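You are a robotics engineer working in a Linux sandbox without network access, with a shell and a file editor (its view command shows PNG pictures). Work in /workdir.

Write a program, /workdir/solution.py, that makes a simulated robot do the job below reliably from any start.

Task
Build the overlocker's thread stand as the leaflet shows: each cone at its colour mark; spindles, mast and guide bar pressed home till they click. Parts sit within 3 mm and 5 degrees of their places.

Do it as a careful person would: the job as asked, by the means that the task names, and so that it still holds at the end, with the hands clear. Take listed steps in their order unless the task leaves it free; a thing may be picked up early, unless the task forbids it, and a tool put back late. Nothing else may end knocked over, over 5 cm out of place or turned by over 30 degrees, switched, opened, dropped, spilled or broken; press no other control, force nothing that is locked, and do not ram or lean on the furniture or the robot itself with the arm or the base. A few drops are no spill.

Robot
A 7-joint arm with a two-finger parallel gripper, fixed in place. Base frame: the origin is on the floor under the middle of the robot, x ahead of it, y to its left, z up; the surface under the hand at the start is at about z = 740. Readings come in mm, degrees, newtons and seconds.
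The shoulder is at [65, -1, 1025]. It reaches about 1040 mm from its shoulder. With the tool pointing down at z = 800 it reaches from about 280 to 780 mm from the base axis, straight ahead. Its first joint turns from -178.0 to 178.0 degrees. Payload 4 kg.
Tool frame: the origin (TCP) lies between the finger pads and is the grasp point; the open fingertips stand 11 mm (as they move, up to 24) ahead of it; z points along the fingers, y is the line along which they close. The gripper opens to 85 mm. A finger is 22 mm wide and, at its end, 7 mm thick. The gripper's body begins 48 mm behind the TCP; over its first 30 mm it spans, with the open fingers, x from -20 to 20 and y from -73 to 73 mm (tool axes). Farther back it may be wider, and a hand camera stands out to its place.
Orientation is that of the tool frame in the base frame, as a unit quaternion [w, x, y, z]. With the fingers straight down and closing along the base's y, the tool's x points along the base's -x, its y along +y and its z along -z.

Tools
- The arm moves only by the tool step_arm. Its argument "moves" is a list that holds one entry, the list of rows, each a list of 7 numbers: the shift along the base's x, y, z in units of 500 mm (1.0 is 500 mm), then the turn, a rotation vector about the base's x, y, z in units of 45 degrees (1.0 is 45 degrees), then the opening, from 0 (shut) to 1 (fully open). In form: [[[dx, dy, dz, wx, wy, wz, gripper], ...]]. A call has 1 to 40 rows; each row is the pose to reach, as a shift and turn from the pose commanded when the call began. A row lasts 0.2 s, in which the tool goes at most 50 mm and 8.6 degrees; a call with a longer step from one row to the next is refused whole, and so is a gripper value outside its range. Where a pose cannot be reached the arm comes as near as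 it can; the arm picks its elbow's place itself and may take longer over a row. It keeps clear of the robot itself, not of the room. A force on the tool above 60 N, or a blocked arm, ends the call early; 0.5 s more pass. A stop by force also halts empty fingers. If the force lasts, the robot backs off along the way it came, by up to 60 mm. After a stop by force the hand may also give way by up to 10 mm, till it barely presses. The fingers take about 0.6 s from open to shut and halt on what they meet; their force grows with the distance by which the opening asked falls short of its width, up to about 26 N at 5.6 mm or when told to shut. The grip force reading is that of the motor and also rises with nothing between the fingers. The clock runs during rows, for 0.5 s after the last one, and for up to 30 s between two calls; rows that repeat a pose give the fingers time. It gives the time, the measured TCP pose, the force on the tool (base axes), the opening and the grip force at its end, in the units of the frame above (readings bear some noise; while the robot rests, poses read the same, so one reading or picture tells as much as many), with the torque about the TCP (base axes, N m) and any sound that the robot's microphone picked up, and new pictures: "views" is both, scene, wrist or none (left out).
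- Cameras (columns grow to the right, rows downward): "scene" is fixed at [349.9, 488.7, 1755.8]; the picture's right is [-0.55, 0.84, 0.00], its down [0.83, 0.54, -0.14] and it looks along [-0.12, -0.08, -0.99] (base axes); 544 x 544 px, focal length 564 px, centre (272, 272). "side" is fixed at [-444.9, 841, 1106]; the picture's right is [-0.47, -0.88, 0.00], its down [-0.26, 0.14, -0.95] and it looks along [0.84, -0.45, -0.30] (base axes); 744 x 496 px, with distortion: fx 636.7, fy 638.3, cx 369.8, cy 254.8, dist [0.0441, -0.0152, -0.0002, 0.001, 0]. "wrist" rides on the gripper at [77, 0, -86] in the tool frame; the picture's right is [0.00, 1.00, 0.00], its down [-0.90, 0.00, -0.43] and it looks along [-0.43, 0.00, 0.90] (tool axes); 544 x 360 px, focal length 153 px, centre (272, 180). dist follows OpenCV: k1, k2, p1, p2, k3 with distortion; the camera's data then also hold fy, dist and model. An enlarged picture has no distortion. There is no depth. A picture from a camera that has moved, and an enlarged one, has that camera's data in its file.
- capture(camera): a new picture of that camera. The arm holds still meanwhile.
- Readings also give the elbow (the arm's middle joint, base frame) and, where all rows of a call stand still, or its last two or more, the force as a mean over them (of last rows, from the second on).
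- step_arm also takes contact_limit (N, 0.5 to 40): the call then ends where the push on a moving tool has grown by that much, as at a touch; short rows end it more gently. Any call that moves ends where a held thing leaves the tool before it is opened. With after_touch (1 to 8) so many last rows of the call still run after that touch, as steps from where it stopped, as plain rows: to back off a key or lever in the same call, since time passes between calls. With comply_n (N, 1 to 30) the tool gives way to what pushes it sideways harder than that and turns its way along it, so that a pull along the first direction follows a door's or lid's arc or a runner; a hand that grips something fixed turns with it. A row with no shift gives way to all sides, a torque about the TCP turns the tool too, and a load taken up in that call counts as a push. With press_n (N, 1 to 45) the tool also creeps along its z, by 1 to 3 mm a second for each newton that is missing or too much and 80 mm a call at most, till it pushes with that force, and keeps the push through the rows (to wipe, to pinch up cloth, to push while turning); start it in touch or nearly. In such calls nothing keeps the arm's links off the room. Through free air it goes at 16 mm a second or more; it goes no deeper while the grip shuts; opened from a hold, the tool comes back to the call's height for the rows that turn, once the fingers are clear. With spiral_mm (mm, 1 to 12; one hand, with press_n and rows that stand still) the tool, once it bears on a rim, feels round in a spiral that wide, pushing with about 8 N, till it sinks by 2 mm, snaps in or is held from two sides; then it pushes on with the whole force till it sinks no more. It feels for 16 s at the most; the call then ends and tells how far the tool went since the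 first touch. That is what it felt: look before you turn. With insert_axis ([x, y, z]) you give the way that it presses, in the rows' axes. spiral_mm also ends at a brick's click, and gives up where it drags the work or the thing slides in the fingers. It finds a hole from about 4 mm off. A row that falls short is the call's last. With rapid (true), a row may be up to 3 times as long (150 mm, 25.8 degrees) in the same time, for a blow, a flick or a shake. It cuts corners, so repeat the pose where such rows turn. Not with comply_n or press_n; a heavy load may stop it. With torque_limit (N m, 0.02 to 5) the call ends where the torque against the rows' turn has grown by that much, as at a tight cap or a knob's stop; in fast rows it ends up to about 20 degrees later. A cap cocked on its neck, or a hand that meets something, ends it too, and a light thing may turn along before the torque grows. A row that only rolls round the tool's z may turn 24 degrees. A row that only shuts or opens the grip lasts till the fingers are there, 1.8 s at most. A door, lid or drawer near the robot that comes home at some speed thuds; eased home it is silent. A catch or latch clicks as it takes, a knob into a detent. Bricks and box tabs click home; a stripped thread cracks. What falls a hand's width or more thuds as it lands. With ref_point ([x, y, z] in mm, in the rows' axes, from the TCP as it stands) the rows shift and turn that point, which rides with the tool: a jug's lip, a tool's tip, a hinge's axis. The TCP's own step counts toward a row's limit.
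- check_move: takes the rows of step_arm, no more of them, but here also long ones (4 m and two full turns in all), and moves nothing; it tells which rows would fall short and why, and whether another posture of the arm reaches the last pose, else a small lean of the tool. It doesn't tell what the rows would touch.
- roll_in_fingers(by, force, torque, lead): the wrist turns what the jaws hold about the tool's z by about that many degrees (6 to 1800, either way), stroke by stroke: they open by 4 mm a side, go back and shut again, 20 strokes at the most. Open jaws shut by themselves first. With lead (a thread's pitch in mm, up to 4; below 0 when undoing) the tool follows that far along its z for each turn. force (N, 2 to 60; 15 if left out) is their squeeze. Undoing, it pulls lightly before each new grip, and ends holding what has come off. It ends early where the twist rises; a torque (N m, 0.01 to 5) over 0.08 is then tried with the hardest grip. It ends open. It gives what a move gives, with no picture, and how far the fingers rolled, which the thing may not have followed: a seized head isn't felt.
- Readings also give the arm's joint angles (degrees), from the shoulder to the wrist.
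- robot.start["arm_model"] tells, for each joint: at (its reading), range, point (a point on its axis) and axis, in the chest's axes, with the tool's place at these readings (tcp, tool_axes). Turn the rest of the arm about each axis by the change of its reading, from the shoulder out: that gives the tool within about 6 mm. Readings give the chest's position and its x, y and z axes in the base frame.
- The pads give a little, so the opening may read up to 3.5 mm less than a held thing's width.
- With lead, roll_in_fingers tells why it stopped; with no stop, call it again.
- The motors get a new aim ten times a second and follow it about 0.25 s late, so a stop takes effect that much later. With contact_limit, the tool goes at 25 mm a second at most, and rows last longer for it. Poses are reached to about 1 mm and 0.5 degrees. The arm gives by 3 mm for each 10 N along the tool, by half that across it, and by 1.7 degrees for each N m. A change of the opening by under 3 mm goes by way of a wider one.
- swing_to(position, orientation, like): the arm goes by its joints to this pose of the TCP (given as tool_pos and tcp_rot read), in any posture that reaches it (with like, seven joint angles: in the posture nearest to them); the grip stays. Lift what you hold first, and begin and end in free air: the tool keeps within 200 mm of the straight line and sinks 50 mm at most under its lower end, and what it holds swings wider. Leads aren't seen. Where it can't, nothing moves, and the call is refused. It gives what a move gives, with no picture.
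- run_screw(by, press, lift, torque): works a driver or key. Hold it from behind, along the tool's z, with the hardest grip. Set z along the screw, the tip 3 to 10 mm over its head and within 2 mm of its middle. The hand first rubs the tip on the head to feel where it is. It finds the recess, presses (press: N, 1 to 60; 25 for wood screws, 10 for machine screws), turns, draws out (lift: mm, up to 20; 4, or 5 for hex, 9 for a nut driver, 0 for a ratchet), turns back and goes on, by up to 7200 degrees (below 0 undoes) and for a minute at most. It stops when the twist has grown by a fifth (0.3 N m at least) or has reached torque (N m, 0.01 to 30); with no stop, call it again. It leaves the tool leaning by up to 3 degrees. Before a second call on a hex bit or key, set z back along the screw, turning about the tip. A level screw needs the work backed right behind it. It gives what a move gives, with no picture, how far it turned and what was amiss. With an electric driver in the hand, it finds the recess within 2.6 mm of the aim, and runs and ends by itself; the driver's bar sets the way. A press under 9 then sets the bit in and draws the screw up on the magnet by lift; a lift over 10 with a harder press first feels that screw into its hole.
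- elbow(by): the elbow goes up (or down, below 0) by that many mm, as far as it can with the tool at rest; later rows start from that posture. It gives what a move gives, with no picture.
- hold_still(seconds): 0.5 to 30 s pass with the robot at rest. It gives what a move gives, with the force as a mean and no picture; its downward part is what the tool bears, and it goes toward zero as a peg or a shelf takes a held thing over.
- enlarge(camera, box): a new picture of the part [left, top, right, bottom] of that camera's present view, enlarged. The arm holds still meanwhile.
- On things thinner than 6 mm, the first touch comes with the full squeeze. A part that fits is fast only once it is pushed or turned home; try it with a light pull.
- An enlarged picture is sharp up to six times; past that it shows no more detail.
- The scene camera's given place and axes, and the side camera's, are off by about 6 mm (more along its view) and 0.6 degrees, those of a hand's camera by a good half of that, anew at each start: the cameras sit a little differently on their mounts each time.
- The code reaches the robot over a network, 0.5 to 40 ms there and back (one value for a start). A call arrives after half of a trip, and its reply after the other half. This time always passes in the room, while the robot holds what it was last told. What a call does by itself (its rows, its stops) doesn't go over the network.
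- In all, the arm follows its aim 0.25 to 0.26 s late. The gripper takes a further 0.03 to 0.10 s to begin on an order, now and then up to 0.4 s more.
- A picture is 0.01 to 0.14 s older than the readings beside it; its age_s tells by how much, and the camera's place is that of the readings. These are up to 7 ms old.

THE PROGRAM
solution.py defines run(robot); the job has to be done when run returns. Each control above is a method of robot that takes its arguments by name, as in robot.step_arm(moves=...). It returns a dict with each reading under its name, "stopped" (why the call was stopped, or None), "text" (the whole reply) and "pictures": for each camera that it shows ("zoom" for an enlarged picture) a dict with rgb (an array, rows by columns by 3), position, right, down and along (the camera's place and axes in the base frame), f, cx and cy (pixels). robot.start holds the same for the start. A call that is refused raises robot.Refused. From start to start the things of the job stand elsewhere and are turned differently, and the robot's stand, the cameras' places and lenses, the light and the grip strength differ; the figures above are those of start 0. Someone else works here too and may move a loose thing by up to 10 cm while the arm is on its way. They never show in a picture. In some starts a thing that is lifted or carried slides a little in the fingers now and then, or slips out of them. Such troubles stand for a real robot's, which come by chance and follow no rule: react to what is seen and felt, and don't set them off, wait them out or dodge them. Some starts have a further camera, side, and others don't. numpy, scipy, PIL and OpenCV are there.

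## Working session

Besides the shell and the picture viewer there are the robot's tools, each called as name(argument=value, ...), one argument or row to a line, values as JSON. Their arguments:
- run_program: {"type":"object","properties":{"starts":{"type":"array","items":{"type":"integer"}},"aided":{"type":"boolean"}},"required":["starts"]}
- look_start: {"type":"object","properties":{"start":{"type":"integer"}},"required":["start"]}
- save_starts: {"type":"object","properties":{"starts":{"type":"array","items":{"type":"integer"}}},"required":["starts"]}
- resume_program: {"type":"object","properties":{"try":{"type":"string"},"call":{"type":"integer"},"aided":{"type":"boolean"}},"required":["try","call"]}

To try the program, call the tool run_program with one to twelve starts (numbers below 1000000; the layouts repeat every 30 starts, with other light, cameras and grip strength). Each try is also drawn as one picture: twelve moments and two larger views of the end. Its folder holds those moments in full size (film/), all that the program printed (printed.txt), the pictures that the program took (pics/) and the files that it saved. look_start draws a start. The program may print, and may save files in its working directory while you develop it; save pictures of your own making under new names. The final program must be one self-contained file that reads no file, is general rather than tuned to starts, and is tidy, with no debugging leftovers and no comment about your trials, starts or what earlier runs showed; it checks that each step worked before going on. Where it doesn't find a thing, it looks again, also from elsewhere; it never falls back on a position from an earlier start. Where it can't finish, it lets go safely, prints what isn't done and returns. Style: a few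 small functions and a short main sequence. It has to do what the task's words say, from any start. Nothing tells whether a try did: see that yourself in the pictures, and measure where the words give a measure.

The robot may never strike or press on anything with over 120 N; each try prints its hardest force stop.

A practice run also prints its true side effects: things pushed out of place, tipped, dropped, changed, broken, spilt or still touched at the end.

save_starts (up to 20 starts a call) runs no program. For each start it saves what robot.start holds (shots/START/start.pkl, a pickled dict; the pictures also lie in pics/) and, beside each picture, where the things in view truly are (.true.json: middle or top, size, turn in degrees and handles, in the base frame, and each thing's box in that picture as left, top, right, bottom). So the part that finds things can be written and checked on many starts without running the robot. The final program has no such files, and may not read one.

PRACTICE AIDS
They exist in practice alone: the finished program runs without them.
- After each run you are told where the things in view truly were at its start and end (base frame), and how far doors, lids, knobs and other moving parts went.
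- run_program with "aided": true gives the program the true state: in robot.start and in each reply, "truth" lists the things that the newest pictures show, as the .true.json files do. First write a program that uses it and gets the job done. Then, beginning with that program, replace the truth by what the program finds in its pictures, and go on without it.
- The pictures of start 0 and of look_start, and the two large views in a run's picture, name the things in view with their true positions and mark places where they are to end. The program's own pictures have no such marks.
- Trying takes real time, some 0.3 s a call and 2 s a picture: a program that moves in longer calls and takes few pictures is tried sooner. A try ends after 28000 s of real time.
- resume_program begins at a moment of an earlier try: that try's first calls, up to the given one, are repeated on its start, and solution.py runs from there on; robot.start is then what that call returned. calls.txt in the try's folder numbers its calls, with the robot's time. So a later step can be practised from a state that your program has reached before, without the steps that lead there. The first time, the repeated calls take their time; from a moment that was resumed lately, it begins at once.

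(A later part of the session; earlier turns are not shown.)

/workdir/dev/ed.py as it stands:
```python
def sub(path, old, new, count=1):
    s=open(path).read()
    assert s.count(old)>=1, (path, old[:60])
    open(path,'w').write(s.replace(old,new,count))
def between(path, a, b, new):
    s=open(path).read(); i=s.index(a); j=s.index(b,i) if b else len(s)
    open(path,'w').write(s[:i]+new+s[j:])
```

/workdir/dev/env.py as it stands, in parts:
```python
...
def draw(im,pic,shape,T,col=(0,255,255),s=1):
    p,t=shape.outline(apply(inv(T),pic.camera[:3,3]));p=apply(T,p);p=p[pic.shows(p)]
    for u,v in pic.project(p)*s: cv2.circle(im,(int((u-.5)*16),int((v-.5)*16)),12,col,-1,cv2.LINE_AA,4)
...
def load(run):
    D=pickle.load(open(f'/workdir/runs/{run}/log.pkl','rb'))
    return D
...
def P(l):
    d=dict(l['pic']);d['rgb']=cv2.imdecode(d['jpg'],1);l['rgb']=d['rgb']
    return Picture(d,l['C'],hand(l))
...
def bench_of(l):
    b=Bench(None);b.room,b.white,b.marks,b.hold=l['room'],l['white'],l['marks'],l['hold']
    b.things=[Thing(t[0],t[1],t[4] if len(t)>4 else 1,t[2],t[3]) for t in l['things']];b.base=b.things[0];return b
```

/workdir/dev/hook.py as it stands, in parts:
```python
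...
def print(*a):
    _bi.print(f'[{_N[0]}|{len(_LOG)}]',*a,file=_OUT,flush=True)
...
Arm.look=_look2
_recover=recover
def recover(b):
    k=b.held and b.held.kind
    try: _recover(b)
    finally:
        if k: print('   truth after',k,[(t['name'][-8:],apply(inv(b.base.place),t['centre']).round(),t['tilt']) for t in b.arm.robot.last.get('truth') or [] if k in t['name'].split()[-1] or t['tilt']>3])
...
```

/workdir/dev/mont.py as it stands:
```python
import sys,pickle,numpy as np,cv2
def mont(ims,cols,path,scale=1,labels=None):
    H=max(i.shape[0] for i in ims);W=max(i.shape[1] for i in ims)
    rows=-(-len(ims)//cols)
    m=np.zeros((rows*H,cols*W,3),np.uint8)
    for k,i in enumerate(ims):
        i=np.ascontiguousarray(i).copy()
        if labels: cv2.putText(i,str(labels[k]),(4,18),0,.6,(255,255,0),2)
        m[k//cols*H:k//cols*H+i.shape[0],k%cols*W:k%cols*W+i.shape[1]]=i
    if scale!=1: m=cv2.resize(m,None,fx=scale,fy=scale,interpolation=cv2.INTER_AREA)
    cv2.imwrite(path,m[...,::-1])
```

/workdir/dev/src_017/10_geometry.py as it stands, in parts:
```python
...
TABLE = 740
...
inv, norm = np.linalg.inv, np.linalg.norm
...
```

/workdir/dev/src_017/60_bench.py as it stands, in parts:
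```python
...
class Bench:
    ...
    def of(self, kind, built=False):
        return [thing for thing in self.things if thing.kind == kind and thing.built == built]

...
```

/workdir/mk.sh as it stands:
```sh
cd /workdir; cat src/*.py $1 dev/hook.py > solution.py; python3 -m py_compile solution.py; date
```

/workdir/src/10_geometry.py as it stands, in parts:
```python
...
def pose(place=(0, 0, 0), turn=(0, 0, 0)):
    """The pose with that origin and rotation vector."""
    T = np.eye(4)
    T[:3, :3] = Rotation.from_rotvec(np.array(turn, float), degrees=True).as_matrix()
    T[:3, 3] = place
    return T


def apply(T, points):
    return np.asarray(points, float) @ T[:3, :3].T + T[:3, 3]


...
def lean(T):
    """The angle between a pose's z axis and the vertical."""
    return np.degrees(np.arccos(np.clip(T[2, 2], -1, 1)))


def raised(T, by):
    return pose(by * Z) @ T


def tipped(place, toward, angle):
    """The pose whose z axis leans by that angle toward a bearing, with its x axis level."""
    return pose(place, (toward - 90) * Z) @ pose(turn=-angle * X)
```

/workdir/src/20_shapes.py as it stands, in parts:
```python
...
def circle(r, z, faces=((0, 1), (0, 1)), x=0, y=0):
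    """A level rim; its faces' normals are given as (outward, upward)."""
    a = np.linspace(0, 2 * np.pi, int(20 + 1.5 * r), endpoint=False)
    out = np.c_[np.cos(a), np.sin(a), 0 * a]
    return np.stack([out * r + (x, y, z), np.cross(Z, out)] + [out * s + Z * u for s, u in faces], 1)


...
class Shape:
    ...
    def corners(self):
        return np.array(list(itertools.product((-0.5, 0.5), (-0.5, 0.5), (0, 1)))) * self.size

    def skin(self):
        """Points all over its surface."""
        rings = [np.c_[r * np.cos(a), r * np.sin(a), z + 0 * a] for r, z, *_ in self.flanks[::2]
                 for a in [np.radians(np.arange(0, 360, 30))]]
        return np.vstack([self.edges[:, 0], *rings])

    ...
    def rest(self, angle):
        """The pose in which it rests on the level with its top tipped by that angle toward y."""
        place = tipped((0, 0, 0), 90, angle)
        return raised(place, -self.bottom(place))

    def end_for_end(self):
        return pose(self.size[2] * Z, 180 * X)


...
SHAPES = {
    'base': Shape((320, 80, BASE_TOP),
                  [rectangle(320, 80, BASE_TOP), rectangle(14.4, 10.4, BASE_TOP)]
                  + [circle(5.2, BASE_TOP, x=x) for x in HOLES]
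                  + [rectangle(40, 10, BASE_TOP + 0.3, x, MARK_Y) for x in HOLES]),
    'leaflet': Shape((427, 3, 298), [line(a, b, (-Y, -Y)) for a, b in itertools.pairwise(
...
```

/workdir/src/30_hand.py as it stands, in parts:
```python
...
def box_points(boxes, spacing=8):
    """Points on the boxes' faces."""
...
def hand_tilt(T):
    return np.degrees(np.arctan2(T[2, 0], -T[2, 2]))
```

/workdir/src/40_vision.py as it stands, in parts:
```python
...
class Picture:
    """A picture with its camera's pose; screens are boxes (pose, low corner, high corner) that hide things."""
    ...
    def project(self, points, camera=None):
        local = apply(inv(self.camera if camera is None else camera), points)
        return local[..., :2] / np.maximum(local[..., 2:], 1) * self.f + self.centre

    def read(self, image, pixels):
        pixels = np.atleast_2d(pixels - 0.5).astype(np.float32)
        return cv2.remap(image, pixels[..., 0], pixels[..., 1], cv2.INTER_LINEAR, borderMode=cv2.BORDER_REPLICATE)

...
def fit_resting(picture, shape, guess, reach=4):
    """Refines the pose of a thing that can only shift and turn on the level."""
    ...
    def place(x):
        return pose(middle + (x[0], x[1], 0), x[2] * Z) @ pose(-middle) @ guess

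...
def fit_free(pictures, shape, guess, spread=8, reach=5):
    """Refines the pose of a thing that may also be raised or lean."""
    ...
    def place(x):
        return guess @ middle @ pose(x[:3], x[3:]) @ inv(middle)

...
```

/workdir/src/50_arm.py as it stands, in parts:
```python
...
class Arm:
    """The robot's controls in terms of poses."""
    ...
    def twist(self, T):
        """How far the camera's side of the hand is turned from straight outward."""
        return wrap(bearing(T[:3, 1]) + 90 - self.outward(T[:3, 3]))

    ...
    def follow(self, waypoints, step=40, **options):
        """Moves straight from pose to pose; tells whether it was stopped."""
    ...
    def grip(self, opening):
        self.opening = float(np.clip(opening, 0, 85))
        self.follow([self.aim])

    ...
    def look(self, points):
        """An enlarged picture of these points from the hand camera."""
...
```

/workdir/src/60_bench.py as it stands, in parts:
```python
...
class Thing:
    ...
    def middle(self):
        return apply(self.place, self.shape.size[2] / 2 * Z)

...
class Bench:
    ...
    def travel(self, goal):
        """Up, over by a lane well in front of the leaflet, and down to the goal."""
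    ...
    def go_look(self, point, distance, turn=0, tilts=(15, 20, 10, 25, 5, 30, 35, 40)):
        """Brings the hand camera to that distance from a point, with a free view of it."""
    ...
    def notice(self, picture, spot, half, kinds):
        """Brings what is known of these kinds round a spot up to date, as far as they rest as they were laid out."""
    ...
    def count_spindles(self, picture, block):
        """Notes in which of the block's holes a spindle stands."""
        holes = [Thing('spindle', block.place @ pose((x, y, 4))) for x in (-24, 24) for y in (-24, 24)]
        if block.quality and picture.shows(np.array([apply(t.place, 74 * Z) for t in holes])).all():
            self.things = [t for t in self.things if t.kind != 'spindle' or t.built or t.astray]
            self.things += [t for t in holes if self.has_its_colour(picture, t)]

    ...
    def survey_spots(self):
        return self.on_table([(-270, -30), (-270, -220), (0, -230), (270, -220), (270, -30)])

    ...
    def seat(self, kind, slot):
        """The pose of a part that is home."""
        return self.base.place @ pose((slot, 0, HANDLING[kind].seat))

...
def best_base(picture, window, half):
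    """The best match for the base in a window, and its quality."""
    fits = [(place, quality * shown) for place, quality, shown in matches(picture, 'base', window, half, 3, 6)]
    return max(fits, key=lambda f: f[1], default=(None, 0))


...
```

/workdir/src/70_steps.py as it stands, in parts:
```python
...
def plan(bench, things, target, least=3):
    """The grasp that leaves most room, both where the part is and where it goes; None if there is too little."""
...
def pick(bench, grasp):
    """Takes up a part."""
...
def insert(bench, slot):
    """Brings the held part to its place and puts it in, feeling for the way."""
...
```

View /workdir/pics/show.png

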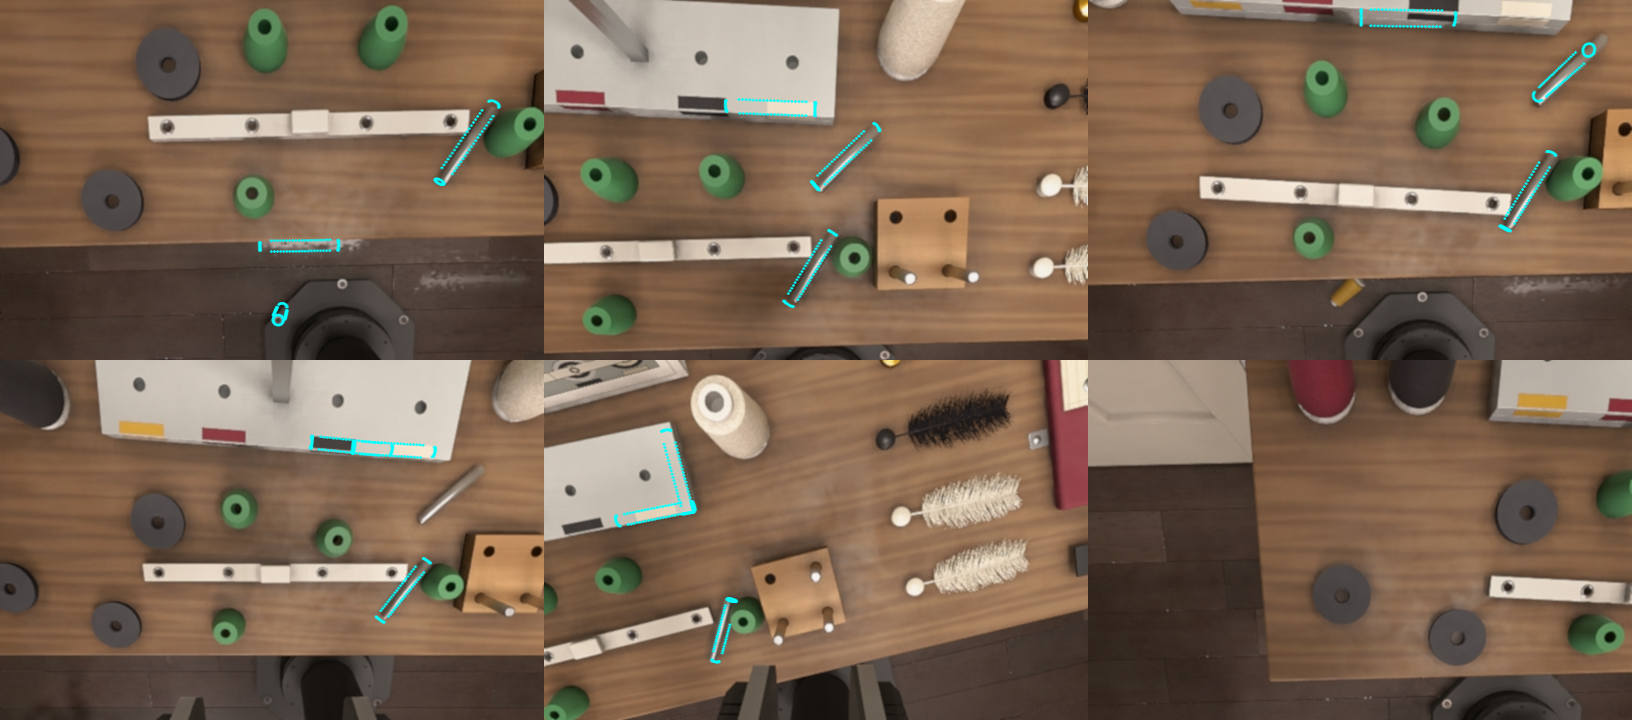

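```bash
cd /workdir/dev; cat > t6.py <<'EOF'
from env import *
D=load('016_start3');L=D['log'];ims=[]
for i in (23,29,35):
    l=L[i];b=bench_of(l);p=P(l)
    c=p.project(apply(b.base.place,(160,-120,5)));x,y=int(min(c[0],450))-90,int(c[1])-90
    rgb=l['rgb'].astype(np.float32);lg=np.log(rgb+10);lum=lg.mean(2,keepdims=True)
    v=np.clip(110+ 30*(lum-4.6)+220*(lg-lum),0,255).astype(np.uint8)
    for im in (l['rgb'],v): ims.append(cv2.resize(im[max(y,0):y+180,x:x+180],None,fx=2,fy=2,interpolation=cv2.INTER_CUBIC))
mont(ims[0::2]+ims[1::2],3,'/workdir/pics/show.png')
EOF
python3 t6.py
```

```text
(no output)
```

View /workdir/pics/show.png

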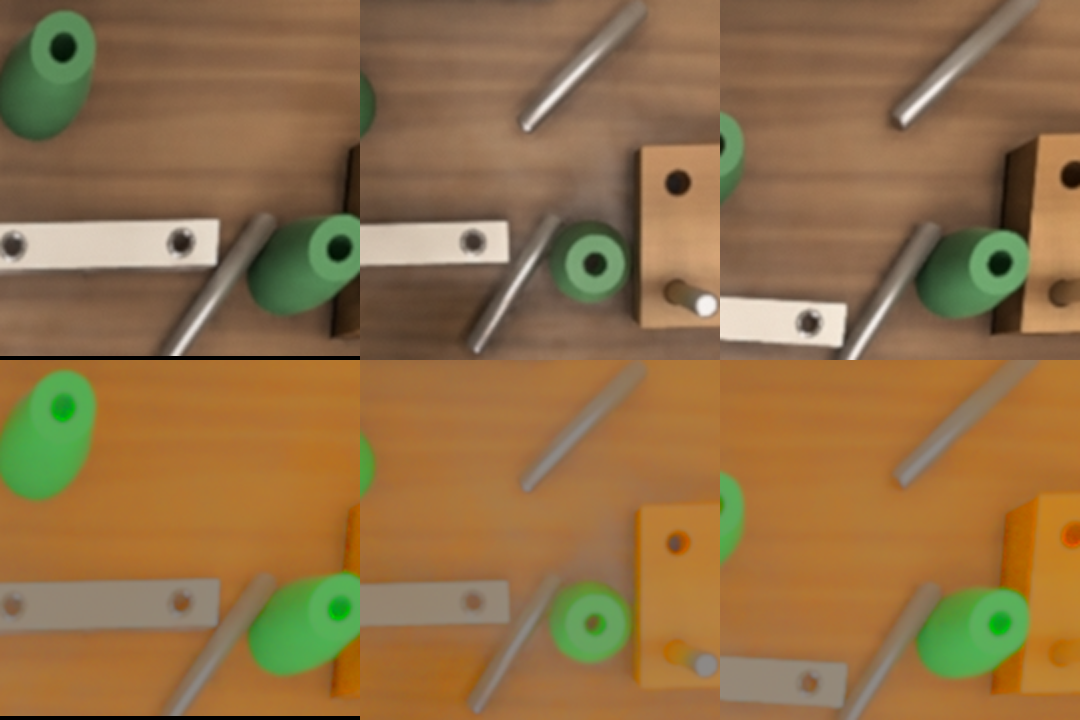

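```bash
cd /workdir/dev; cat > t6.py <<'EOF'
from env import *
D=load('016_start3');L=D['log'];ims=[];S=SHAPES['spindle']
for wl,wc in ((None,0),(30,220),(60,220),(60,400),(15,300),(100,300)):
  out=[]
  for i in (23,29,35,33,27):
    l=L[i];b=bench_of(l);p=P(l)
    if wl:
        lg=np.log(p.rgb+10);lum=lg.mean(2,keepdims=True);p.slopes=np.gradient((wl*lum+wc*(lg-lum)).astype(np.float32),axis=(1,0))
    for c,ang in (((151+5*(i==35),-168-3*(i==35)),60),((174,-67),45)):
        if i in(23,27) and ang==45: continue
        fs=[]
        for da,dx,dy in itertools.product((-6,0,6),(-2,0,2),(-2,0,2)):
            G=b.base.place@pose((c[0]+dx,c[1]+dy,5))@tipped((0,0,0),ang+da,90)@pose(-37*Z)
            fs.append(fit_resting(p,S,G))
        q=np.array([f[1] for f in fs]);f=fs[q.argmax()]
        out.append(f'{q.max():.2f}/{np.median(q):.2f} {apply(inv(b.base.place)@f[0],37*Z)[:2].round(1)}')
  print(wl,wc,' | '.join(out))
EOF
python3 t6.py
```

```text
None 0 0.59/0.49 [ 147.6 -168.2] | 0.55/0.43 [ 153.2 -170.3] | 0.65/0.50 [170.9 -70.2] | 0.59/0.42 [ 153.1 -169.8] | 0.66/0.53 [176.5 -69.7] | 0.50/0.47 [ 147.6 -167.2] | 0.47/0.44 [174.8 -68.3] | 0.57/0.46 [ 153.1 -168.1]
30 220 0.66/0.63 [ 150.1 -167.7] | 0.42/0.38 [ 147.5 -167.8] | 0.57/0.44 [175.  -68.4] | 0.62/0.59 [ 154.7 -170.7] | 0.65/0.60 [176.3 -69.4] | 0.56/0.45 [ 149.2 -167.8] | 0.75/0.65 [176.3 -69.5] | 0.44/0.39 [ 152.6 -167.9]
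60 220 0.65/0.57 [ 149.3 -168.9] | 0.50/0.38 [ 152.8 -170.7] | 0.51/0.42 [173.9 -67.4] | 0.55/0.50 [ 154.9 -170.6] | 0.71/0.68 [176.1 -69.6] | 0.55/0.45 [ 148.9 -167.8] | 0.72/0.56 [176.  -69.3] | 0.48/0.42 [ 152.7 -167.8]
60 400 0.65/0.63 [ 150.3 -167.7] | 0.50/0.39 [ 152.7 -170.8] | 0.56/0.53 [174.8 -68.4] | 0.62/0.59 [ 154.6 -170.7] | 0.68/0.59 [175.9 -69.5] | 0.56/0.44 [ 149.1 -167.9] | 0.71/0.61 [176.  -69.4] | 0.43/0.38 [ 152.6 -167.8]
15 300 0.70/0.65 [ 150.6 -167.7] | 0.51/0.44 [ 148.8 -166.2] | 0.60/0.49 [175.1 -68.8] | 0.64/0.61 [ 154.9 -170.8] | 0.71/0.68 [176.2 -69.3] | 0.53/0.48 [ 149.5 -167.9] | 0.77/0.76 [176.1 -69.4] | 0.47/0.43 [ 151.5 -167.2]
100 300 0.65/0.57 [ 148.7 -169. ] | 0.55/0.38 [ 152.9 -170.6] | 0.54/0.42 [170.6 -70.3] | 0.55/0.47 [ 153.2 -169.7] | 0.69/0.59 [176.4 -69.5] | 0.56/0.45 [ 148.9 -167.8] | 0.71/0.47 [175.9 -69.3] | 0.54/0.43 [ 152.6 -167.8]
```

```bash
cd /workdir; cat > dev/e1.py <<'EOF'
LIMIT=420
def prepare(b,left):
    arm=b.arm;rng=np.random.default_rng(int(abs(b.base.place[0,3])*10))
    for kind,col,x,y,tip in (('spindle',None,87,0,10),('spindle',None,-60,-110,10),('adapter',None,100,-100,60),('pad',None,-100,-45,35),('cone',0,-150,-110,35),('spindle',None,-87,-10,5),('cone',2,120,-100,35),('adapter',None,-30,-90,45),('cone',3,0,-100,35),('pad',None,60,-150,20)):
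        try:
            things=[t for t in b.of(kind) if t.colour==col and t.quality]
            g=plan(b,things,b.seat(kind,-124))
            if not g: continue
            pick(b,g)
            T=b.base.place@pose((x,y,0))@inv(b.hold)
            b.travel(raised(T,150));A=pose(arm.aim[:3,3],tip*b.base.place[:3,0]*(1 if kind!='cone' else -1)+5*b.base.place[:3,1])@pose(-arm.aim[:3,3])@arm.aim
            arm.follow([raised(A,-40)])
            arm.grip(85);b.held=None;arm.follow([arm.aim]*12)
            spot=apply(b.base.place,(x,y,0))
            b.go_look(spot,360);arm.look(spot+circle(160,0)[:,0]);tr=arm.robot.last['truth']
            c=[t for t in tr if kind in t['name'].split()[-1] and t['centre'][2]>735 and all(norm(t['centre'][:2]-u.middle[:2])>6 for u in b.things if u.kind==kind)]
            print('dropped',kind,len(_LOG)-1,[(apply(inv(b.base.place),t['centre']),t['tilt'],t['yaw']) for t in c])
            p=np.array(c[0]['centre'],float) if c else spot
            if c: b.things.append(Thing(kind,pose(p-SHAPES[kind].size[2]/2*Z),0))
            b.go_look(p*(1,1,0)+(0,0,740)+(30,20,0),260);arm.look(p+(30,20,0)+circle(110,0)[:,0])
            for turn in (-45,45):
                b.go_look(p,170,turn,(30,35,25,40,20,15,45));arm.look(p+circle(max(SHAPES[kind].size)/2+15,0)[:,0])
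        except Trouble as t: print('TROUBLE',t);recover(b)
    raise RuntimeError('end')
EOF
sed -i 's/^_recover=recover/_recover=recover/' dev/hook.py; sh mk.sh dev/e1.py
```

```text
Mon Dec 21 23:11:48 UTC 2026
```

run_program(
  starts=[4,7],
  aided=true,
)

```text
start 4: the program ran to its end; ended at 55 s after 16 calls; force stops 0; side effects: none; picture: runs/018_start4/film.png
truly, at the start (base frame, mm): thread stand base middle [676.0, 142.0, 752.0], turned -88.0 degrees; felt pad middle [444.0, 378.0, 744.0], turned -177.0 degrees; cone adapter middle [561.0, 261.0, 757.0], turned 40.0 degrees; yellow thread cone middle [713.0, -172.0, 794.0], turned 1.0 degrees; felt pad middle [779.0, 459.0, 744.0], turned -116.0 degrees; cone adapter middle [556.0, 77.0, 757.0], turned -129.0 degrees; red thread cone middle [662.0, 448.0, 794.0], turned 150.0 degrees; felt pad middle [570.0, 442.0, 744.0], turned 94.0 degrees; cone adapter middle [451.0, 15.0, 757.0], turned 69.0 degrees; black thread cone middle [675.0, 365.0, 794.0], turned 101.0 degrees; felt pad middle [586.0, 367.0, 744.0], turned 86.0 degrees; cone adapter middle [593.0, 6.0, 757.0], turned -103.0 degrees; white thread cone middle [658.0, -88.0, 794.0], turned -54.0 degrees; spindle middle [476.0, -61.0, 781.0], turned 90.0 degrees; spindle middle [524.0, -61.0, 781.0], turned 90.0 degrees; spindle middle [476.0, -109.0, 781.0], turned 90.0 degrees
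truly, at the end (base frame, mm): thread stand base middle [676.0, 142.0, 752.0], turned -88.0 degrees; felt pad middle [444.0, 378.0, 744.0], turned -177.0 degrees; cone adapter middle [561.0, 261.0, 757.0], turned 40.0 degrees; yellow thread cone middle [713.0, -172.0, 794.0], turned 1.0 degrees; felt pad middle [779.0, 459.0, 744.0], turned -116.0 degrees; cone adapter middle [556.0, 77.0, 757.0], turned -129.0 degrees; red thread cone middle [662.0, 448.0, 794.0], turned 150.0 degrees; felt pad middle [570.0, 442.0, 744.0], turned 94.0 degrees; cone adapter middle [451.0, 15.0, 757.0], turned 69.0 degrees; black thread cone middle [675.0, 365.0, 794.0], turned 101.0 degrees; felt pad middle [586.0, 367.0, 744.0], turned 86.0 degrees; cone adapter middle [593.0, 6.0, 757.0], turned -103.0 degrees; white thread cone middle [658.0, -88.0, 794.0], turned -54.0 degrees; spindle middle [476.0, -61.0, 781.0], turned 90.0 degrees; spindle middle [524.0, -61.0, 781.0], turned 90.0 degrees; spindle middle [476.0, -109.0, 781.0], turned 90.0 degrees

start 7: the program ran to its end; ended at 51 s after 18 calls; force stops 0; side effects: none; picture: runs/018_start7/film.png
truly, at the start (base frame, mm): thread stand base middle [449.0, 571.0, 752.0], turned -47.0 degrees; felt pad middle [87.0, 629.0, 744.0], turned 78.0 degrees; cone adapter middle [303.0, 574.0, 757.0], turned 130.0 degrees; yellow thread cone middle [595.0, 332.0, 794.0], turned -126.0 degrees; felt pad middle [174.0, 579.0, 744.0], turned 111.0 degrees; cone adapter middle [413.0, 456.0, 757.0], turned 106.0 degrees; red thread cone middle [246.0, 737.0, 794.0], turned 156.0 degrees; felt pad middle [160.0, 682.0, 744.0], turned 128.0 degrees; cone adapter middle [421.0, 252.0, 757.0], turned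 -10.0 degrees; black thread cone middle [319.0, 812.0, 794.0], turned -135.0 degrees; felt pad middle [250.0, 620.0, 744.0], turned 141.0 degrees; cone adapter middle [481.0, 381.0, 757.0], turned -109.0 degrees; white thread cone middle [609.0, 432.0, 794.0], turned 154.0 degrees; spindle middle [486.0, 258.0, 781.0], turned 135.0 degrees; spindle middle [520.0, 292.0, 781.0], turned 135.0 degrees; spindle middle [520.0, 224.0, 781.0], turned 135.0 degrees
truly, at the end (base frame, mm): thread stand base middle [449.0, 571.0, 752.0], turned -47.0 degrees; felt pad middle [87.0, 629.0, 744.0], turned 78.0 degrees; cone adapter middle [303.0, 574.0, 757.0], turned 130.0 degrees; yellow thread cone middle [595.0, 332.0, 794.0], turned -126.0 degrees; felt pad middle [174.0, 579.0, 744.0], turned 111.0 degrees; cone adapter middle [413.0, 456.0, 757.0], turned 106.0 degrees; red thread cone middle [246.0, 737.0, 794.0], turned 156.0 degrees; felt pad middle [160.0, 682.0, 744.0], turned 128.0 degrees; cone adapter middle [421.0, 252.0, 757.0], turned -10.0 degrees; black thread cone middle [319.0, 812.0, 794.0], turned -135.0 degrees; felt pad middle [250.0, 620.0, 744.0], turned 141.0 degrees; cone adapter middle [481.0, 381.0, 757.0], turned -109.0 degrees; white thread cone middle [609.0, 432.0, 794.0], turned 154.0 degrees; spindle middle [486.0, 258.0, 781.0], turned 135.0 degrees; spindle middle [520.0, 292.0, 781.0], turned 135.0 degrees; spindle middle [520.0, 224.0, 781.0], turned 135.0 degrees
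```

```bash
cd /workdir; tail -20 runs/018_start4/out.txt
```

```text
[7|0] TROUBLE the base is not to be seen
[14|0] TROUBLE the base is not to be seen
[15|0] TROUBLE swing_to was refused: it found no way there; nothing moved
[15|0] Stopped: swing_to was refused: it found no way there; nothing moved. Not done: spindle, spindle, spindle, spindle, pad, pad, pad, pad, adapter, adapter, adapter, adapter, cone, cone, cone, cone, mast, bar
```

```bash
cd /workdir; python3 - <<'EOF'
import sys;sys.path.insert(0,'dev')
from ed import *
between('src/20_shapes.py','    def skin(self):','    def bottom','''    def skin(self):
        """Points all over its surface."""
        if not self.round:
            return box_points([self.corners()[[0, -1]]])
        return np.vstack([self.edges[:, 0]] + [circle(r, z)[::3, 0] for r, z, *_ in self.flanks[::2]])

''')
EOF
cat > dev/t7.py <<'EOF'
from env import *
import importlib
old={}
for f in sorted(glob.glob('/workdir/dev/src_017/[1-6]*.py')): exec(compile(open(f).read(),f,'exec'),old)
for k in SHAPES: print(k,SHAPES[k].rest(LAID_OUT.get(k,[0])[0])[:3,3])
for run in ('017_start4','017_start7','017_start9','010_start18'):
    D=load(run);L=D['log']
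    p=Picture(D['start']['pictures']['scene']);eye,along=p.camera[:3,3],p.camera[:3,2];w=pose(eye+along*(TABLE-eye[2])/along[2])
    print(run,best_base(p,w,(400,400))[1],old['best_base'](p,w,(400,400))[1])
    b=bench_of(L[5]);b.things=b.things[:1]
    for l,spot in zip(L[5:10],b.survey_spots()):
        p=P(l);b.notice(p,spot,(190,160),[k for k in LAID_OUT if k!='base'])
        for bl in b.of('block'): b.count_spindles(p,bl)
    ref=bench_of(L[10]).things
    print(len(b.things),len(ref),max(min(norm(t.middle-r.middle)+abs(t.place-r.place)[:3,2].max()*100 for t in b.things if (t.kind,t.colour)==(r.kind,r.colour)) for r in ref))
EOF
cd dev; python3 t7.py; cd ..; sh mk.sh dev/e1.py
```

```text
base [0. 0. 0.]
leaflet [0. 0. 0.]
block [0. 0. 0.]
spindle [ 0.   0.  -0.3]
pad [0. 0. 0.]
adapter [0. 0. 0.]
cone [0. 0. 0.]
mast [0. 0. 5.]
bar [0. 0. 0.]
017_start4 0.9628712871287128 0.9628712871287128
20 20 197.57573371656522
017_start7 0.9529702970297029 0.9529702970297029
20 20 149.85597868859907
017_start9 0.948019801980198 0.948019801980198
20 20 155.73554944590924
010_start18 0.9653465346534653 0.9653465346534653
20 20 197.56969212075484
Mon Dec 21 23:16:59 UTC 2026
```

run_program(
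  starts=[4,7],
  aided=true,
)

```text
start 4: the program ran to its end; ended at 461 s after 266 calls; force stops 0; side effects: none; picture: runs/019_start4/film.png
truly, at the start (base frame, mm): thread stand base middle [676.0, 142.0, 752.0], turned -88.0 degrees; felt pad middle [444.0, 378.0, 744.0], turned -177.0 degrees; cone adapter middle [561.0, 261.0, 757.0], turned 40.0 degrees; yellow thread cone middle [713.0, -172.0, 794.0], turned 1.0 degrees; felt pad middle [779.0, 459.0, 744.0], turned -116.0 degrees; cone adapter middle [556.0, 77.0, 757.0], turned -129.0 degrees; red thread cone middle [662.0, 448.0, 794.0], turned 150.0 degrees; felt pad middle [570.0, 442.0, 744.0], turned 94.0 degrees; cone adapter middle [451.0, 15.0, 757.0], turned 69.0 degrees; black thread cone middle [675.0, 365.0, 794.0], turned 101.0 degrees; felt pad middle [586.0, 367.0, 744.0], turned 86.0 degrees; cone adapter middle [593.0, 6.0, 757.0], turned -103.0 degrees; white thread cone middle [658.0, -88.0, 794.0], turned -54.0 degrees; spindle middle [476.0, -61.0, 781.0], turned 90.0 degrees; spindle middle [524.0, -61.0, 781.0], turned 90.0 degrees; spindle middle [476.0, -109.0, 781.0], turned 90.0 degrees
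truly, at the end (base frame, mm): thread stand base middle [676.0, 142.0, 752.0], turned -88.0 degrees; felt pad middle [641.0, 236.0, 768.0], turned 144.0 degrees; cone adapter middle [583.0, 236.0, 757.0], turned 14.0 degrees; yellow thread cone middle [576.0, 276.0, 763.0], turned 90.0 degrees; felt pad middle [779.0, 459.0, 744.0], turned -116.0 degrees; cone adapter middle [556.0, 82.0, 757.0], turned -128.0 degrees; red thread cone middle [662.0, 448.0, 794.0], turned 150.0 degrees; felt pad middle [521.0, 35.0, 744.0], turned -100.0 degrees; cone adapter middle [451.0, 15.0, 757.0], turned 69.0 degrees; black thread cone middle [597.0, -48.0, 763.0], turned -88.0 degrees; felt pad middle [586.0, 367.0, 744.0], turned 86.0 degrees; cone adapter middle [516.0, 103.0, 756.0], turned -170.0 degrees; white thread cone middle [578.0, 158.0, 762.0], turned -53.0 degrees; spindle middle [698.0, 202.0, 769.0], turned 31.0 degrees; spindle middle [652.0, 42.0, 769.0], turned 116.0 degrees; spindle middle [476.0, -109.0, 781.0], turned 90.0 degrees
CRASH Traceback (most recent call last):
  File "solution.py", line 1405, in run
    try: _run(_Rob(robot))
         ~~~~^^^^^^^^^^^^^
  File "solution.py", line 1331, in run
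    left = prepare(bench, left)  #dbg
  File "solution.py", line 1368, in prepare
    raise RuntimeError('end')
RuntimeError: end

start 7: the program ran to its end; ended at 438 s after 245 calls; force stops 0; side effects: none; picture: runs/019_start7/film.png
truly, at the start (base frame, mm): thread stand base middle [449.0, 571.0, 752.0], turned -47.0 degrees; felt pad middle [87.0, 629.0, 744.0], turned 78.0 degrees; cone adapter middle [303.0, 574.0, 757.0], turned 130.0 degrees; yellow thread cone middle [595.0, 332.0, 794.0], turned -126.0 degrees; felt pad middle [174.0, 579.0, 744.0], turned 111.0 degrees; cone adapter middle [413.0, 456.0, 757.0], turned 106.0 degrees; red thread cone middle [246.0, 737.0, 794.0], turned 156.0 degrees; felt pad middle [160.0, 682.0, 744.0], turned 128.0 degrees; cone adapter middle [421.0, 252.0, 757.0], turned -10.0 degrees; black thread cone middle [319.0, 812.0, 794.0], turned -135.0 degrees; felt pad middle [250.0, 620.0, 744.0], turned 141.0 degrees; cone adapter middle [481.0, 381.0, 757.0], turned -109.0 degrees; white thread cone middle [609.0, 432.0, 794.0], turned 154.0 degrees; spindle middle [486.0, 258.0, 781.0], turned 135.0 degrees; spindle middle [520.0, 292.0, 781.0], turned 135.0 degrees; spindle middle [520.0, 224.0, 781.0], turned 135.0 degrees
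truly, at the end (base frame, mm): thread stand base middle [449.0, 571.0, 752.0], turned -47.0 degrees; felt pad middle [357.0, 627.0, 768.0], turned 43.0 degrees; cone adapter middle [303.0, 578.0, 757.0], turned 132.0 degrees; yellow thread cone middle [243.0, 680.0, 762.0], turned 123.0 degrees; felt pad middle [387.0, 433.0, 749.0], turned 77.0 degrees; cone adapter middle [301.0, 543.0, 756.0], turned -100.0 degrees; red thread cone middle [246.0, 738.0, 794.0], turned 156.0 degrees; felt pad middle [160.0, 682.0, 744.0], turned 128.0 degrees; cone adapter middle [421.0, 252.0, 757.0], turned -10.0 degrees; black thread cone middle [319.0, 812.0, 794.0], turned -135.0 degrees; felt pad middle [250.0, 620.0, 744.0], turned 140.0 degrees; cone adapter middle [202.0, 2.0, 62.0], turned 91.0 degrees; white thread cone middle [610.0, 435.0, 794.0], turned 152.0 degrees; spindle middle [489.0, 480.0, 769.0], turned 154.0 degrees; spindle middle [280.0, 457.0, 755.0], turned 138.0 degrees; spindle middle [428.0, 635.0, 769.0], turned 87.0 degrees
CRASH Traceback (most recent call last):
  File "solution.py", line 1405, in run
    try: _run(_Rob(robot))
         ~~~~^^^^^^^^^^^^^
  File "solution.py", line 1331, in run
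    left = prepare(bench, left)  #dbg
  File "solution.py", line 1368, in prepare
    raise RuntimeError('end')
RuntimeError: end
```

```bash
cd /workdir; grep -hE 'dropped|TROUBLE' runs/019_start4/out.txt runs/019_start7/out.txt | cut -c1-200; cd dev; cat > t8.py <<'EOF'
from env import *
import re
ims=[];lab=[]
for run in sys.argv[1:]:
    L=load(run)['log']
    for m in re.finditer(r'dropped (\w+) (\d+)',open(f'/workdir/runs/{run}/out.txt').read()):
        i=int(m[2]);P(L[i+2]);ims.append(L[i+2]['rgb']);lab.append(f'{run[-1]} {m[1]} {i}')
mont(ims,5,'/workdir/pics/show.png',0.65,lab)
EOF
python3 t8.py 019_start4 019_start7
```

```text
[46|13] dropped spindle 12 [(array([ 98.73, -27.94,  29.52]), 90, 116.0)]
[71|19] dropped spindle 18 [(array([ 98.73, -27.94,  29.52]), 90, 116.0)]
[96|25] dropped adapter 24 [(array([  92.62, -152.81,   17.52]), 106, -154.0)]
[123|31] dropped pad 30 [(array([-97.56, -33.49,  28.52]), 0, 144.0)]
[148|37] dropped cone 36 [(array([-137.65,  -96.21,   23.52]), 94, 90.0)]
[173|43] dropped spindle 42 [(array([-59.68,  23.29,  29.52]), 90, 31.0), (array([ 98.73, -27.94,  29.52]), 90, 116.0)]
[198|49] dropped cone 48 [(array([-137.65,  -96.21,   23.52]), 94, 90.0), (array([186.87, -85.87,  23.52]), 94, -88.0)]
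[212|54] TROUBLE the fingers met something beside the adapter
[235|57] dropped cone 56 [(array([-137.65,  -96.21,   23.52]), 94, 90.0), (array([186.87, -85.87,  23.52]), 94, -88.0), (array([-19.64, -98.09,  22.52]), 94, -53.0)]
[260|63] dropped pad 62 [(array([-95.53, -32.56,  28.52]), 0, 144.0), (array([ 101.42, -159.1 ,    4.52]), 180, -100.0)]
[20|7] TROUBLE the arm was stopped on its way
[51|15] dropped spindle 14 [(array([ 95.11, -32.45,  29.25]), 90, 154.0)]
[76|21] dropped spindle 20 [(array([ 95.11, -32.45,  29.25]), 90, 154.0), (array([ -29.06, -202.14,   15.25]), 90, 138.0)]
[101|27] dropped adapter 26 []
[126|33] dropped pad 32 [(array([-102.45,  -30.55,   28.25]), 0, 43.0)]
[151|39] dropped cone 38 [(array([-218.52,  -78.84,   22.25]), 94, 123.0)]
[176|45] dropped spindle 44 [(array([ 95.11, -32.45,  29.25]), 90, 154.0), (array([ -29.06, -202.14,   15.25]), 90, 138.0), (array([-60.41,  27.22,  29.25]), 90, 87.0)]
[186|49] TROUBLE the cone is no longer where it was
[202|51] TROUBLE the fingers are empty
[218|53] TROUBLE the fingers are empty
[239|56] dropped pad 55 [(array([-102.45,  -30.55,   28.25]), 0, 43.0), (array([  60.9 , -139.42,    9.25]), 11, 77.0)]
```

View /workdir/pics/show.png

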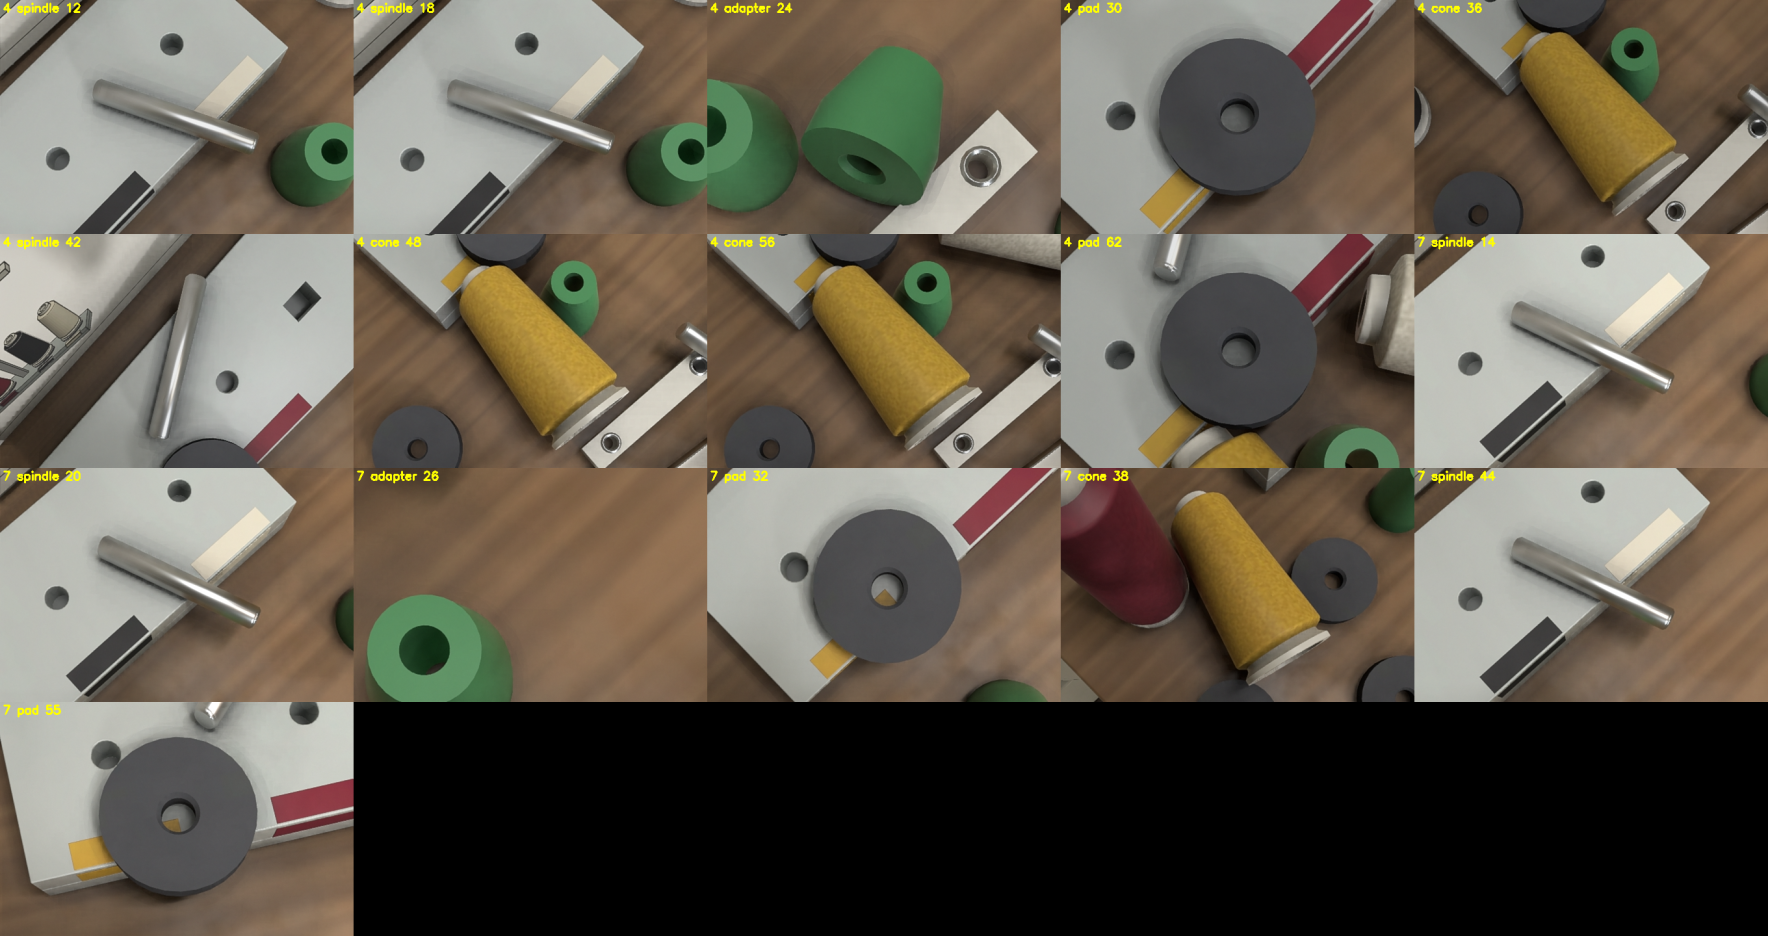

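```bash
cd /workdir; sed -n 1,14p runs/019_start7/out.txt | cut -c1-250; grep -A22 '^\[176|45\] dropped' runs/019_start7/out.txt | cut -c1-250; sed -n 1,12p runs/017_start7/out.txt | cut -c1-200; sed -n 14,26p runs/019_start7/calls.txt
```

```text
[13|5]   leaflet 0.3440301
[15|6]   STRAIGHTEN [95.2, 52.4, 35.0, 43.4, -17.4, 72.1, -29.0]
[20|7]      !! step_arm stopped in row 2: the arm was blocked (arm near the robot's body); the commanded pose is now the measured one
[20|7] TROUBLE the arm was stopped on its way
[20|7]   recover 85.2 [-258.74 -255.02  254.15] stopped in row 2: the arm was blocked (arm near the robot's body); the commanded pose is now the measured one
[32|12]   pick spindle [ 255.56 -184.46   41.  ] tilt 15 twist 0 w 10 14 room 13
[36|14]   aim spindle 0.76 [-0.44  0.51  0.  ]
[44|14]   gripped 9.9 [ 1.2 -0.8  0.1] 26.4 [41.6, 35.5, 14.7, 112.0, -25.6, 20.2, 23.9]
[48|14]      !! step_arm heard: thud
[51|15] dropped spindle 14 [(array([ 95.11, -32.45,  29.25]), 90, 154.0)]
[57|18]   pick spindle [ 253.05 -136.45   41.  ] tilt 15 twist 0 w 10 14 room 12
[61|20]   aim spindle 0.82 [-0.69 -0.52  0.  ]
[69|20]   gripped 9.6 [ 0.7 -1.4  0.1] 26.3 [42.9, 39.4, 15.7, 102.4, -22.9, 26.1, 20.2]
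[73|20]      !! step_arm heard: thud
[176|45] dropped spindle 44 [(array([ 95.11, -32.45,  29.25]), 90, 154.0), (array([ -29.06, -202.14,   15.25]), 90, 138.0), (array([-60.41,  27.22,  29.25]), 90, 87.0)]
[182|48]   STRAIGHTEN [3.3, 53.5, -44.0, 95.8, 19.1, 25.0, 44.9]
[184|48]   pick cone [-265.28   66.47   54.  ] tilt 30 twist 0 w 44 14 room 8
[186|49] TROUBLE the cone is no longer where it was
[186|49]   recover 58.3 [-261.83   62.08  163.95] None
[188|49]   pick adapter [  60.41 -104.34   17.  ] tilt 15 twist 0 w 38 14 room 13
[192|51]   aim adapter 1.01 [ 0.3  -0.28  0.  ]
[200|51]   gripped 38.2 [ 0.3 -0.1  1. ] 26.7 [59.6, 46.3, 11.4, 96.9, -19.9, 23.6, 16.8]
[202|51]      !! step_arm heard: thud / stopped in row 7: the held thing left the tool; the commanded pose is now the measured one
[202|51] TROUBLE the fingers are empty
[202|51]   recover 0.0 [-30.84 -92.72 177.25] stopped in row 7: the held thing left the tool; the commanded pose is now the measured one
[204|51]    truth after adapter [(' adapter', array([-103., -103.,   17.]), 0), ('ead cone', array([-219.,  -79.,   22.]), 94), (' adapter', array([ -78., -129.,   16.]), 106), (' adapter', array([ 217., -237.,   17.]), 0), (' adapter', array([ 254.,
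[204|51]   pick cone [210.85  23.94  54.  ] tilt 15 twist 0 w 44 14 room 14
[208|53]   aim cone 0.83 [ 0.29 -0.13  0.  ]
[216|53]   gripped 43.8 [ 0.  -0.2  0.2] 27.3 [46.6, 54.2, 17.9, 66.0, -19.8, 47.3, 12.4]
[218|53]      !! step_arm stopped in row 7: the held thing left the tool; the commanded pose is now the measured one
[218|53] TROUBLE the fingers are empty
[218|53]   recover 0.0 [205.53 -32.68 221.75] stopped in row 7: the held thing left the tool; the commanded pose is now the measured one
[220|53]    truth after cone [('ead cone', array([-219.,  -79.,   22.]), 94), (' adapter', array([ -78., -129.,   16.]), 106), ('ead cone', array([-259.,  -37.,   54.]), 0), ('ead cone', array([-265.,   66.,   54.]), 0), (' adapter', array([ 254., -5
[220|53]   pick pad [-191.39 -198.51    4.  ] tilt 15 twist 0 w 54 14 room 16
[224|55]   aim pad 0.99 [-0.01  0.93  0.  ]
[232|55]   gripped 52.0 [ 0.7 -0.3 -0.7] 26.8 [82.1, 47.6, 5.3, 94.2, -9.6, 23.5, 8.3]
[239|56] dropped pad 55 [(array([-102.45,  -30.55,   28.25]), 0, 43.0), (array([  60.9 , -139.42,    9.25]), 11, 77.0)]
[13|5]   leaflet 0.34445462
[13|5] [28.8 68.7  0. ] [448.93 572.1  739.86]
[15|6]   STRAIGHTEN [95.0, 52.0, 34.2, 44.1, -17.2, 71.4, -28.9]
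[17|6]    -> [76.9, 34.1, 19.3, 77.7, -12.4, 65.0, 9.4]
[25|10] STEP ('spindle', -124, None) ad ad ad ad ba bl co1 co0 co2 co3 ma pa pa pa pa sp sp sp sp
[25|10]   pick spindle [ 255.27 -184.93   41.  ] tilt 15 twist 0 w 10 14 room 12
[29|12]   aim spindle (0.7, array([-0.19,  0.27,  0.  ]))
[37|12]   gripped 10.2 [ 2.  -2.1  0.1] 26.9 [41.8, 35.5, 15.2, 111.5, -25.9, 21.1, 24.5]
[40|13]   base [ 0.16 -0.75] 0.91 1.0
[41|13]   joints [73.6, 55.8, 21.1, 55.5, -14.2, 57.3, -14.1] turn 0
[42|14]   hold [ 0.07 -1.03 -0.23] [-0.13 -0.1  -0.05] 0.87 0.87 10.2 
[44|15]   base [0.11 0.34] 0.95 0.37
14 37.5 s step_arm
15 37.5 s enlarge
16 42.6 s step_arm
17 43.7 s swing_to
18 46.5 s step_arm
19 46.5 s enlarge
20 53.3 s step_arm
21 54.2 s step_arm
22 55.2 s step_arm
23 57.1 s step_arm
24 57.2 s enlarge
25 65.5 s step_arm
26 65.5 s enlarge
```

```bash
cd /workdir/dev; python3 - <<'EOF'
from env import *
for run in ('017_start7','019_start7'):
    D=load(run);L=D['log'];b=bench_of(L[10]);B=b.base.place
    class R: start=D['start']
    a=Arm(R);print(run,'shoulder',apply(inv(B),a.shoulder),a.shoulder,a.links)
    for l in L[4:12]:
        T=l['tool'];w=T[:3,3]-a.links[2]*T[:3,2]-a.shoulder
        print(l['tag'],l['call'],apply(inv(B),T[:3,3]),round(hand_tilt(T)),round(a.twist(T)),'wrist',round(norm(w[:2])),round(w[2]))
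print(np.array(D['start']['arm_model']['range']))
EOF
grep -h 'blocked' ../runs/0*/out.txt | cut -c1-160 | head
```

```text
017_start7 shoulder [ 158.75 -673.32  285.14] [  60.    0. 1025.] (np.float64(420.79101701438447), np.float64(314.49400630218696), np.float64(309.50006462034867))
set_up 13 [ -0.04 -97.84 123.64] 25 -15 wrist 471 119
scan 15 [-268.35  -88.13  243.64] 20 -34 wrist 638 249
scan 19 [-261.32 -255.64  255.14] 15 -43 wrist 538 269
scan 21 [   9.26 -255.62  253.24] 15 -17 wrist 369 267
scan 23 [ 279.18 -233.83  253.44] 15 18 wrist 381 267
scan 25 [271.73 -43.41 254.04] 15 12 wrist 564 268
look_round 27 [ 255.33 -187.93  164.64] 15 0 wrist 416 179
aim_at 29 [ 255.82 -187.98  134.04] 15 0 wrist 416 148
019_start7 shoulder [ 159.46 -673.    285.25] [  60.    0. 1025.] (np.float64(420.79101701438447), np.float64(314.49400630218696), np.float64(309.50006462034867))
set_up 13 [  0.87 -97.62 124.35] 25 -15 wrist 473 120
scan 15 [-267.73  -88.02  244.15] 20 -34 wrist 639 249
scan 19 [-260.83 -255.68  254.15] 15 -43 wrist 536 268
scan 24 [-267.22  -88.49  243.35] 20 -34 wrist 640 249
scan 26 [-261.83 -257.21  253.05] 15 -43 wrist 537 267
scan 28 [   9.47 -255.71  253.45] 15 -17 wrist 368 267
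scan 30 [ 277.76 -235.6   254.35] 15 17 wrist 377 268
scan 32 [271.77 -45.19 253.15] 15 13 wrist 560 267
[[-175.  175.]
 [-126.  126.]
 [-175.  175.]
 [   2.  145.]
 [-175.  175.]
 [-117.  117.]
 [-175.  175.]]
[20|7]      !! step_arm stopped in row 2: the arm was blocked (arm near the robot's body); the commanded pose is now the measured one
[20|7]   recover 85.2 [-258.74 -255.02  254.15] stopped in row 2: the arm was blocked (arm near the robot's body); the commanded pose is now the measured one
```

```bash
cd /workdir/dev; cat > t9.py <<'EOF'
# two-view fit from the true place, for several weightings of brightness and colour
from env import *
import re
cases=[]
for run in ('019_start4','019_start7'):
    L=load(run)['log']
    for m in re.finditer(r'dropped (\w+) (\d+) \[\(array\(\[(.*?)\]\), (\d+)',open(f'/workdir/runs/{run}/out.txt').read()):
        cases.append((run,m[1],L,int(m[2]),np.array(eval(m[3])),int(m[4])))
def weigh(p,wl,wc):
    if wl:
        lg=np.log(p.rgb+10);lum=lg.mean(2,keepdims=True);p.slopes=np.gradient((wl*lum+wc*(lg-lum)).astype(np.float32),axis=(1,0))
    return p
seen=set();ims=[]
for run,kind,L,i,c,tilt in cases:
    key=(run,kind,round(c[0]/10))
    if key in seen: continue
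    seen.add(key);b=bench_of(L[i]);B=b.base.place;S=SHAPES[kind]
    ps=[P(L[i+2]),P(L[i+3])]
    G=[B@pose(c)@tipped((0,0,0),a,tilt)@pose(-S.size[2]/2*Z) for a in (range(0,360,8) if tilt else [0])]
    g=max((fit_free(ps,S,x) for x in G),key=lambda f:f[1])[0]
    out=[]
    for wl,wc in ((None,0),(100,300),(50,300),(20,300)):
        ps=[weigh(P(L[i+k]),wl,wc) for k in (2,3)]
        f=fit_free(ps,S,g);f2=fit_free(ps,S,g@S.end_for_end())
        far=[fit_resting(weigh(P(L[i+k]),wl,wc),S,f[0])[1] for k in (0,1)]
        out.append(f"{f[1]:.2f}/{f2[1]:.2f} far {far[0]:.2f} {far[1]:.2f} {(apply(inv(B)@f[0],S.size[2]/2*Z)-c).round(1)} {lean(f[0]):.0f}")
    print(run[-1],kind,i,tilt,' | '.join(out))
    im=L[i+2]['rgb'].copy();draw(im,ps[0],S,g);ims.append(im)
mont(ims,4,'/workdir/pics/show.png',0.8)
EOF
python3 t9.py
```

```text
Traceback (most recent call last):
  File "/workdir/dev/t9.py", line 17, in <module>
    seen.add(key);b=bench_of(L[i]);B=b.base.place;S=SHAPES[kind]
                    ~~~~~~~~^^^^^^
  File "/workdir/dev/env.py", line 32, in bench_of
    b.things=[Thing(t[0],t[1],t[4] if len(t)>4 else 1,t[2],t[3]) for t in l['things']];b.base=b.things[0];return b
                                                                                              ~~~~~~~~^^^
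IndexError: list index out of range
```

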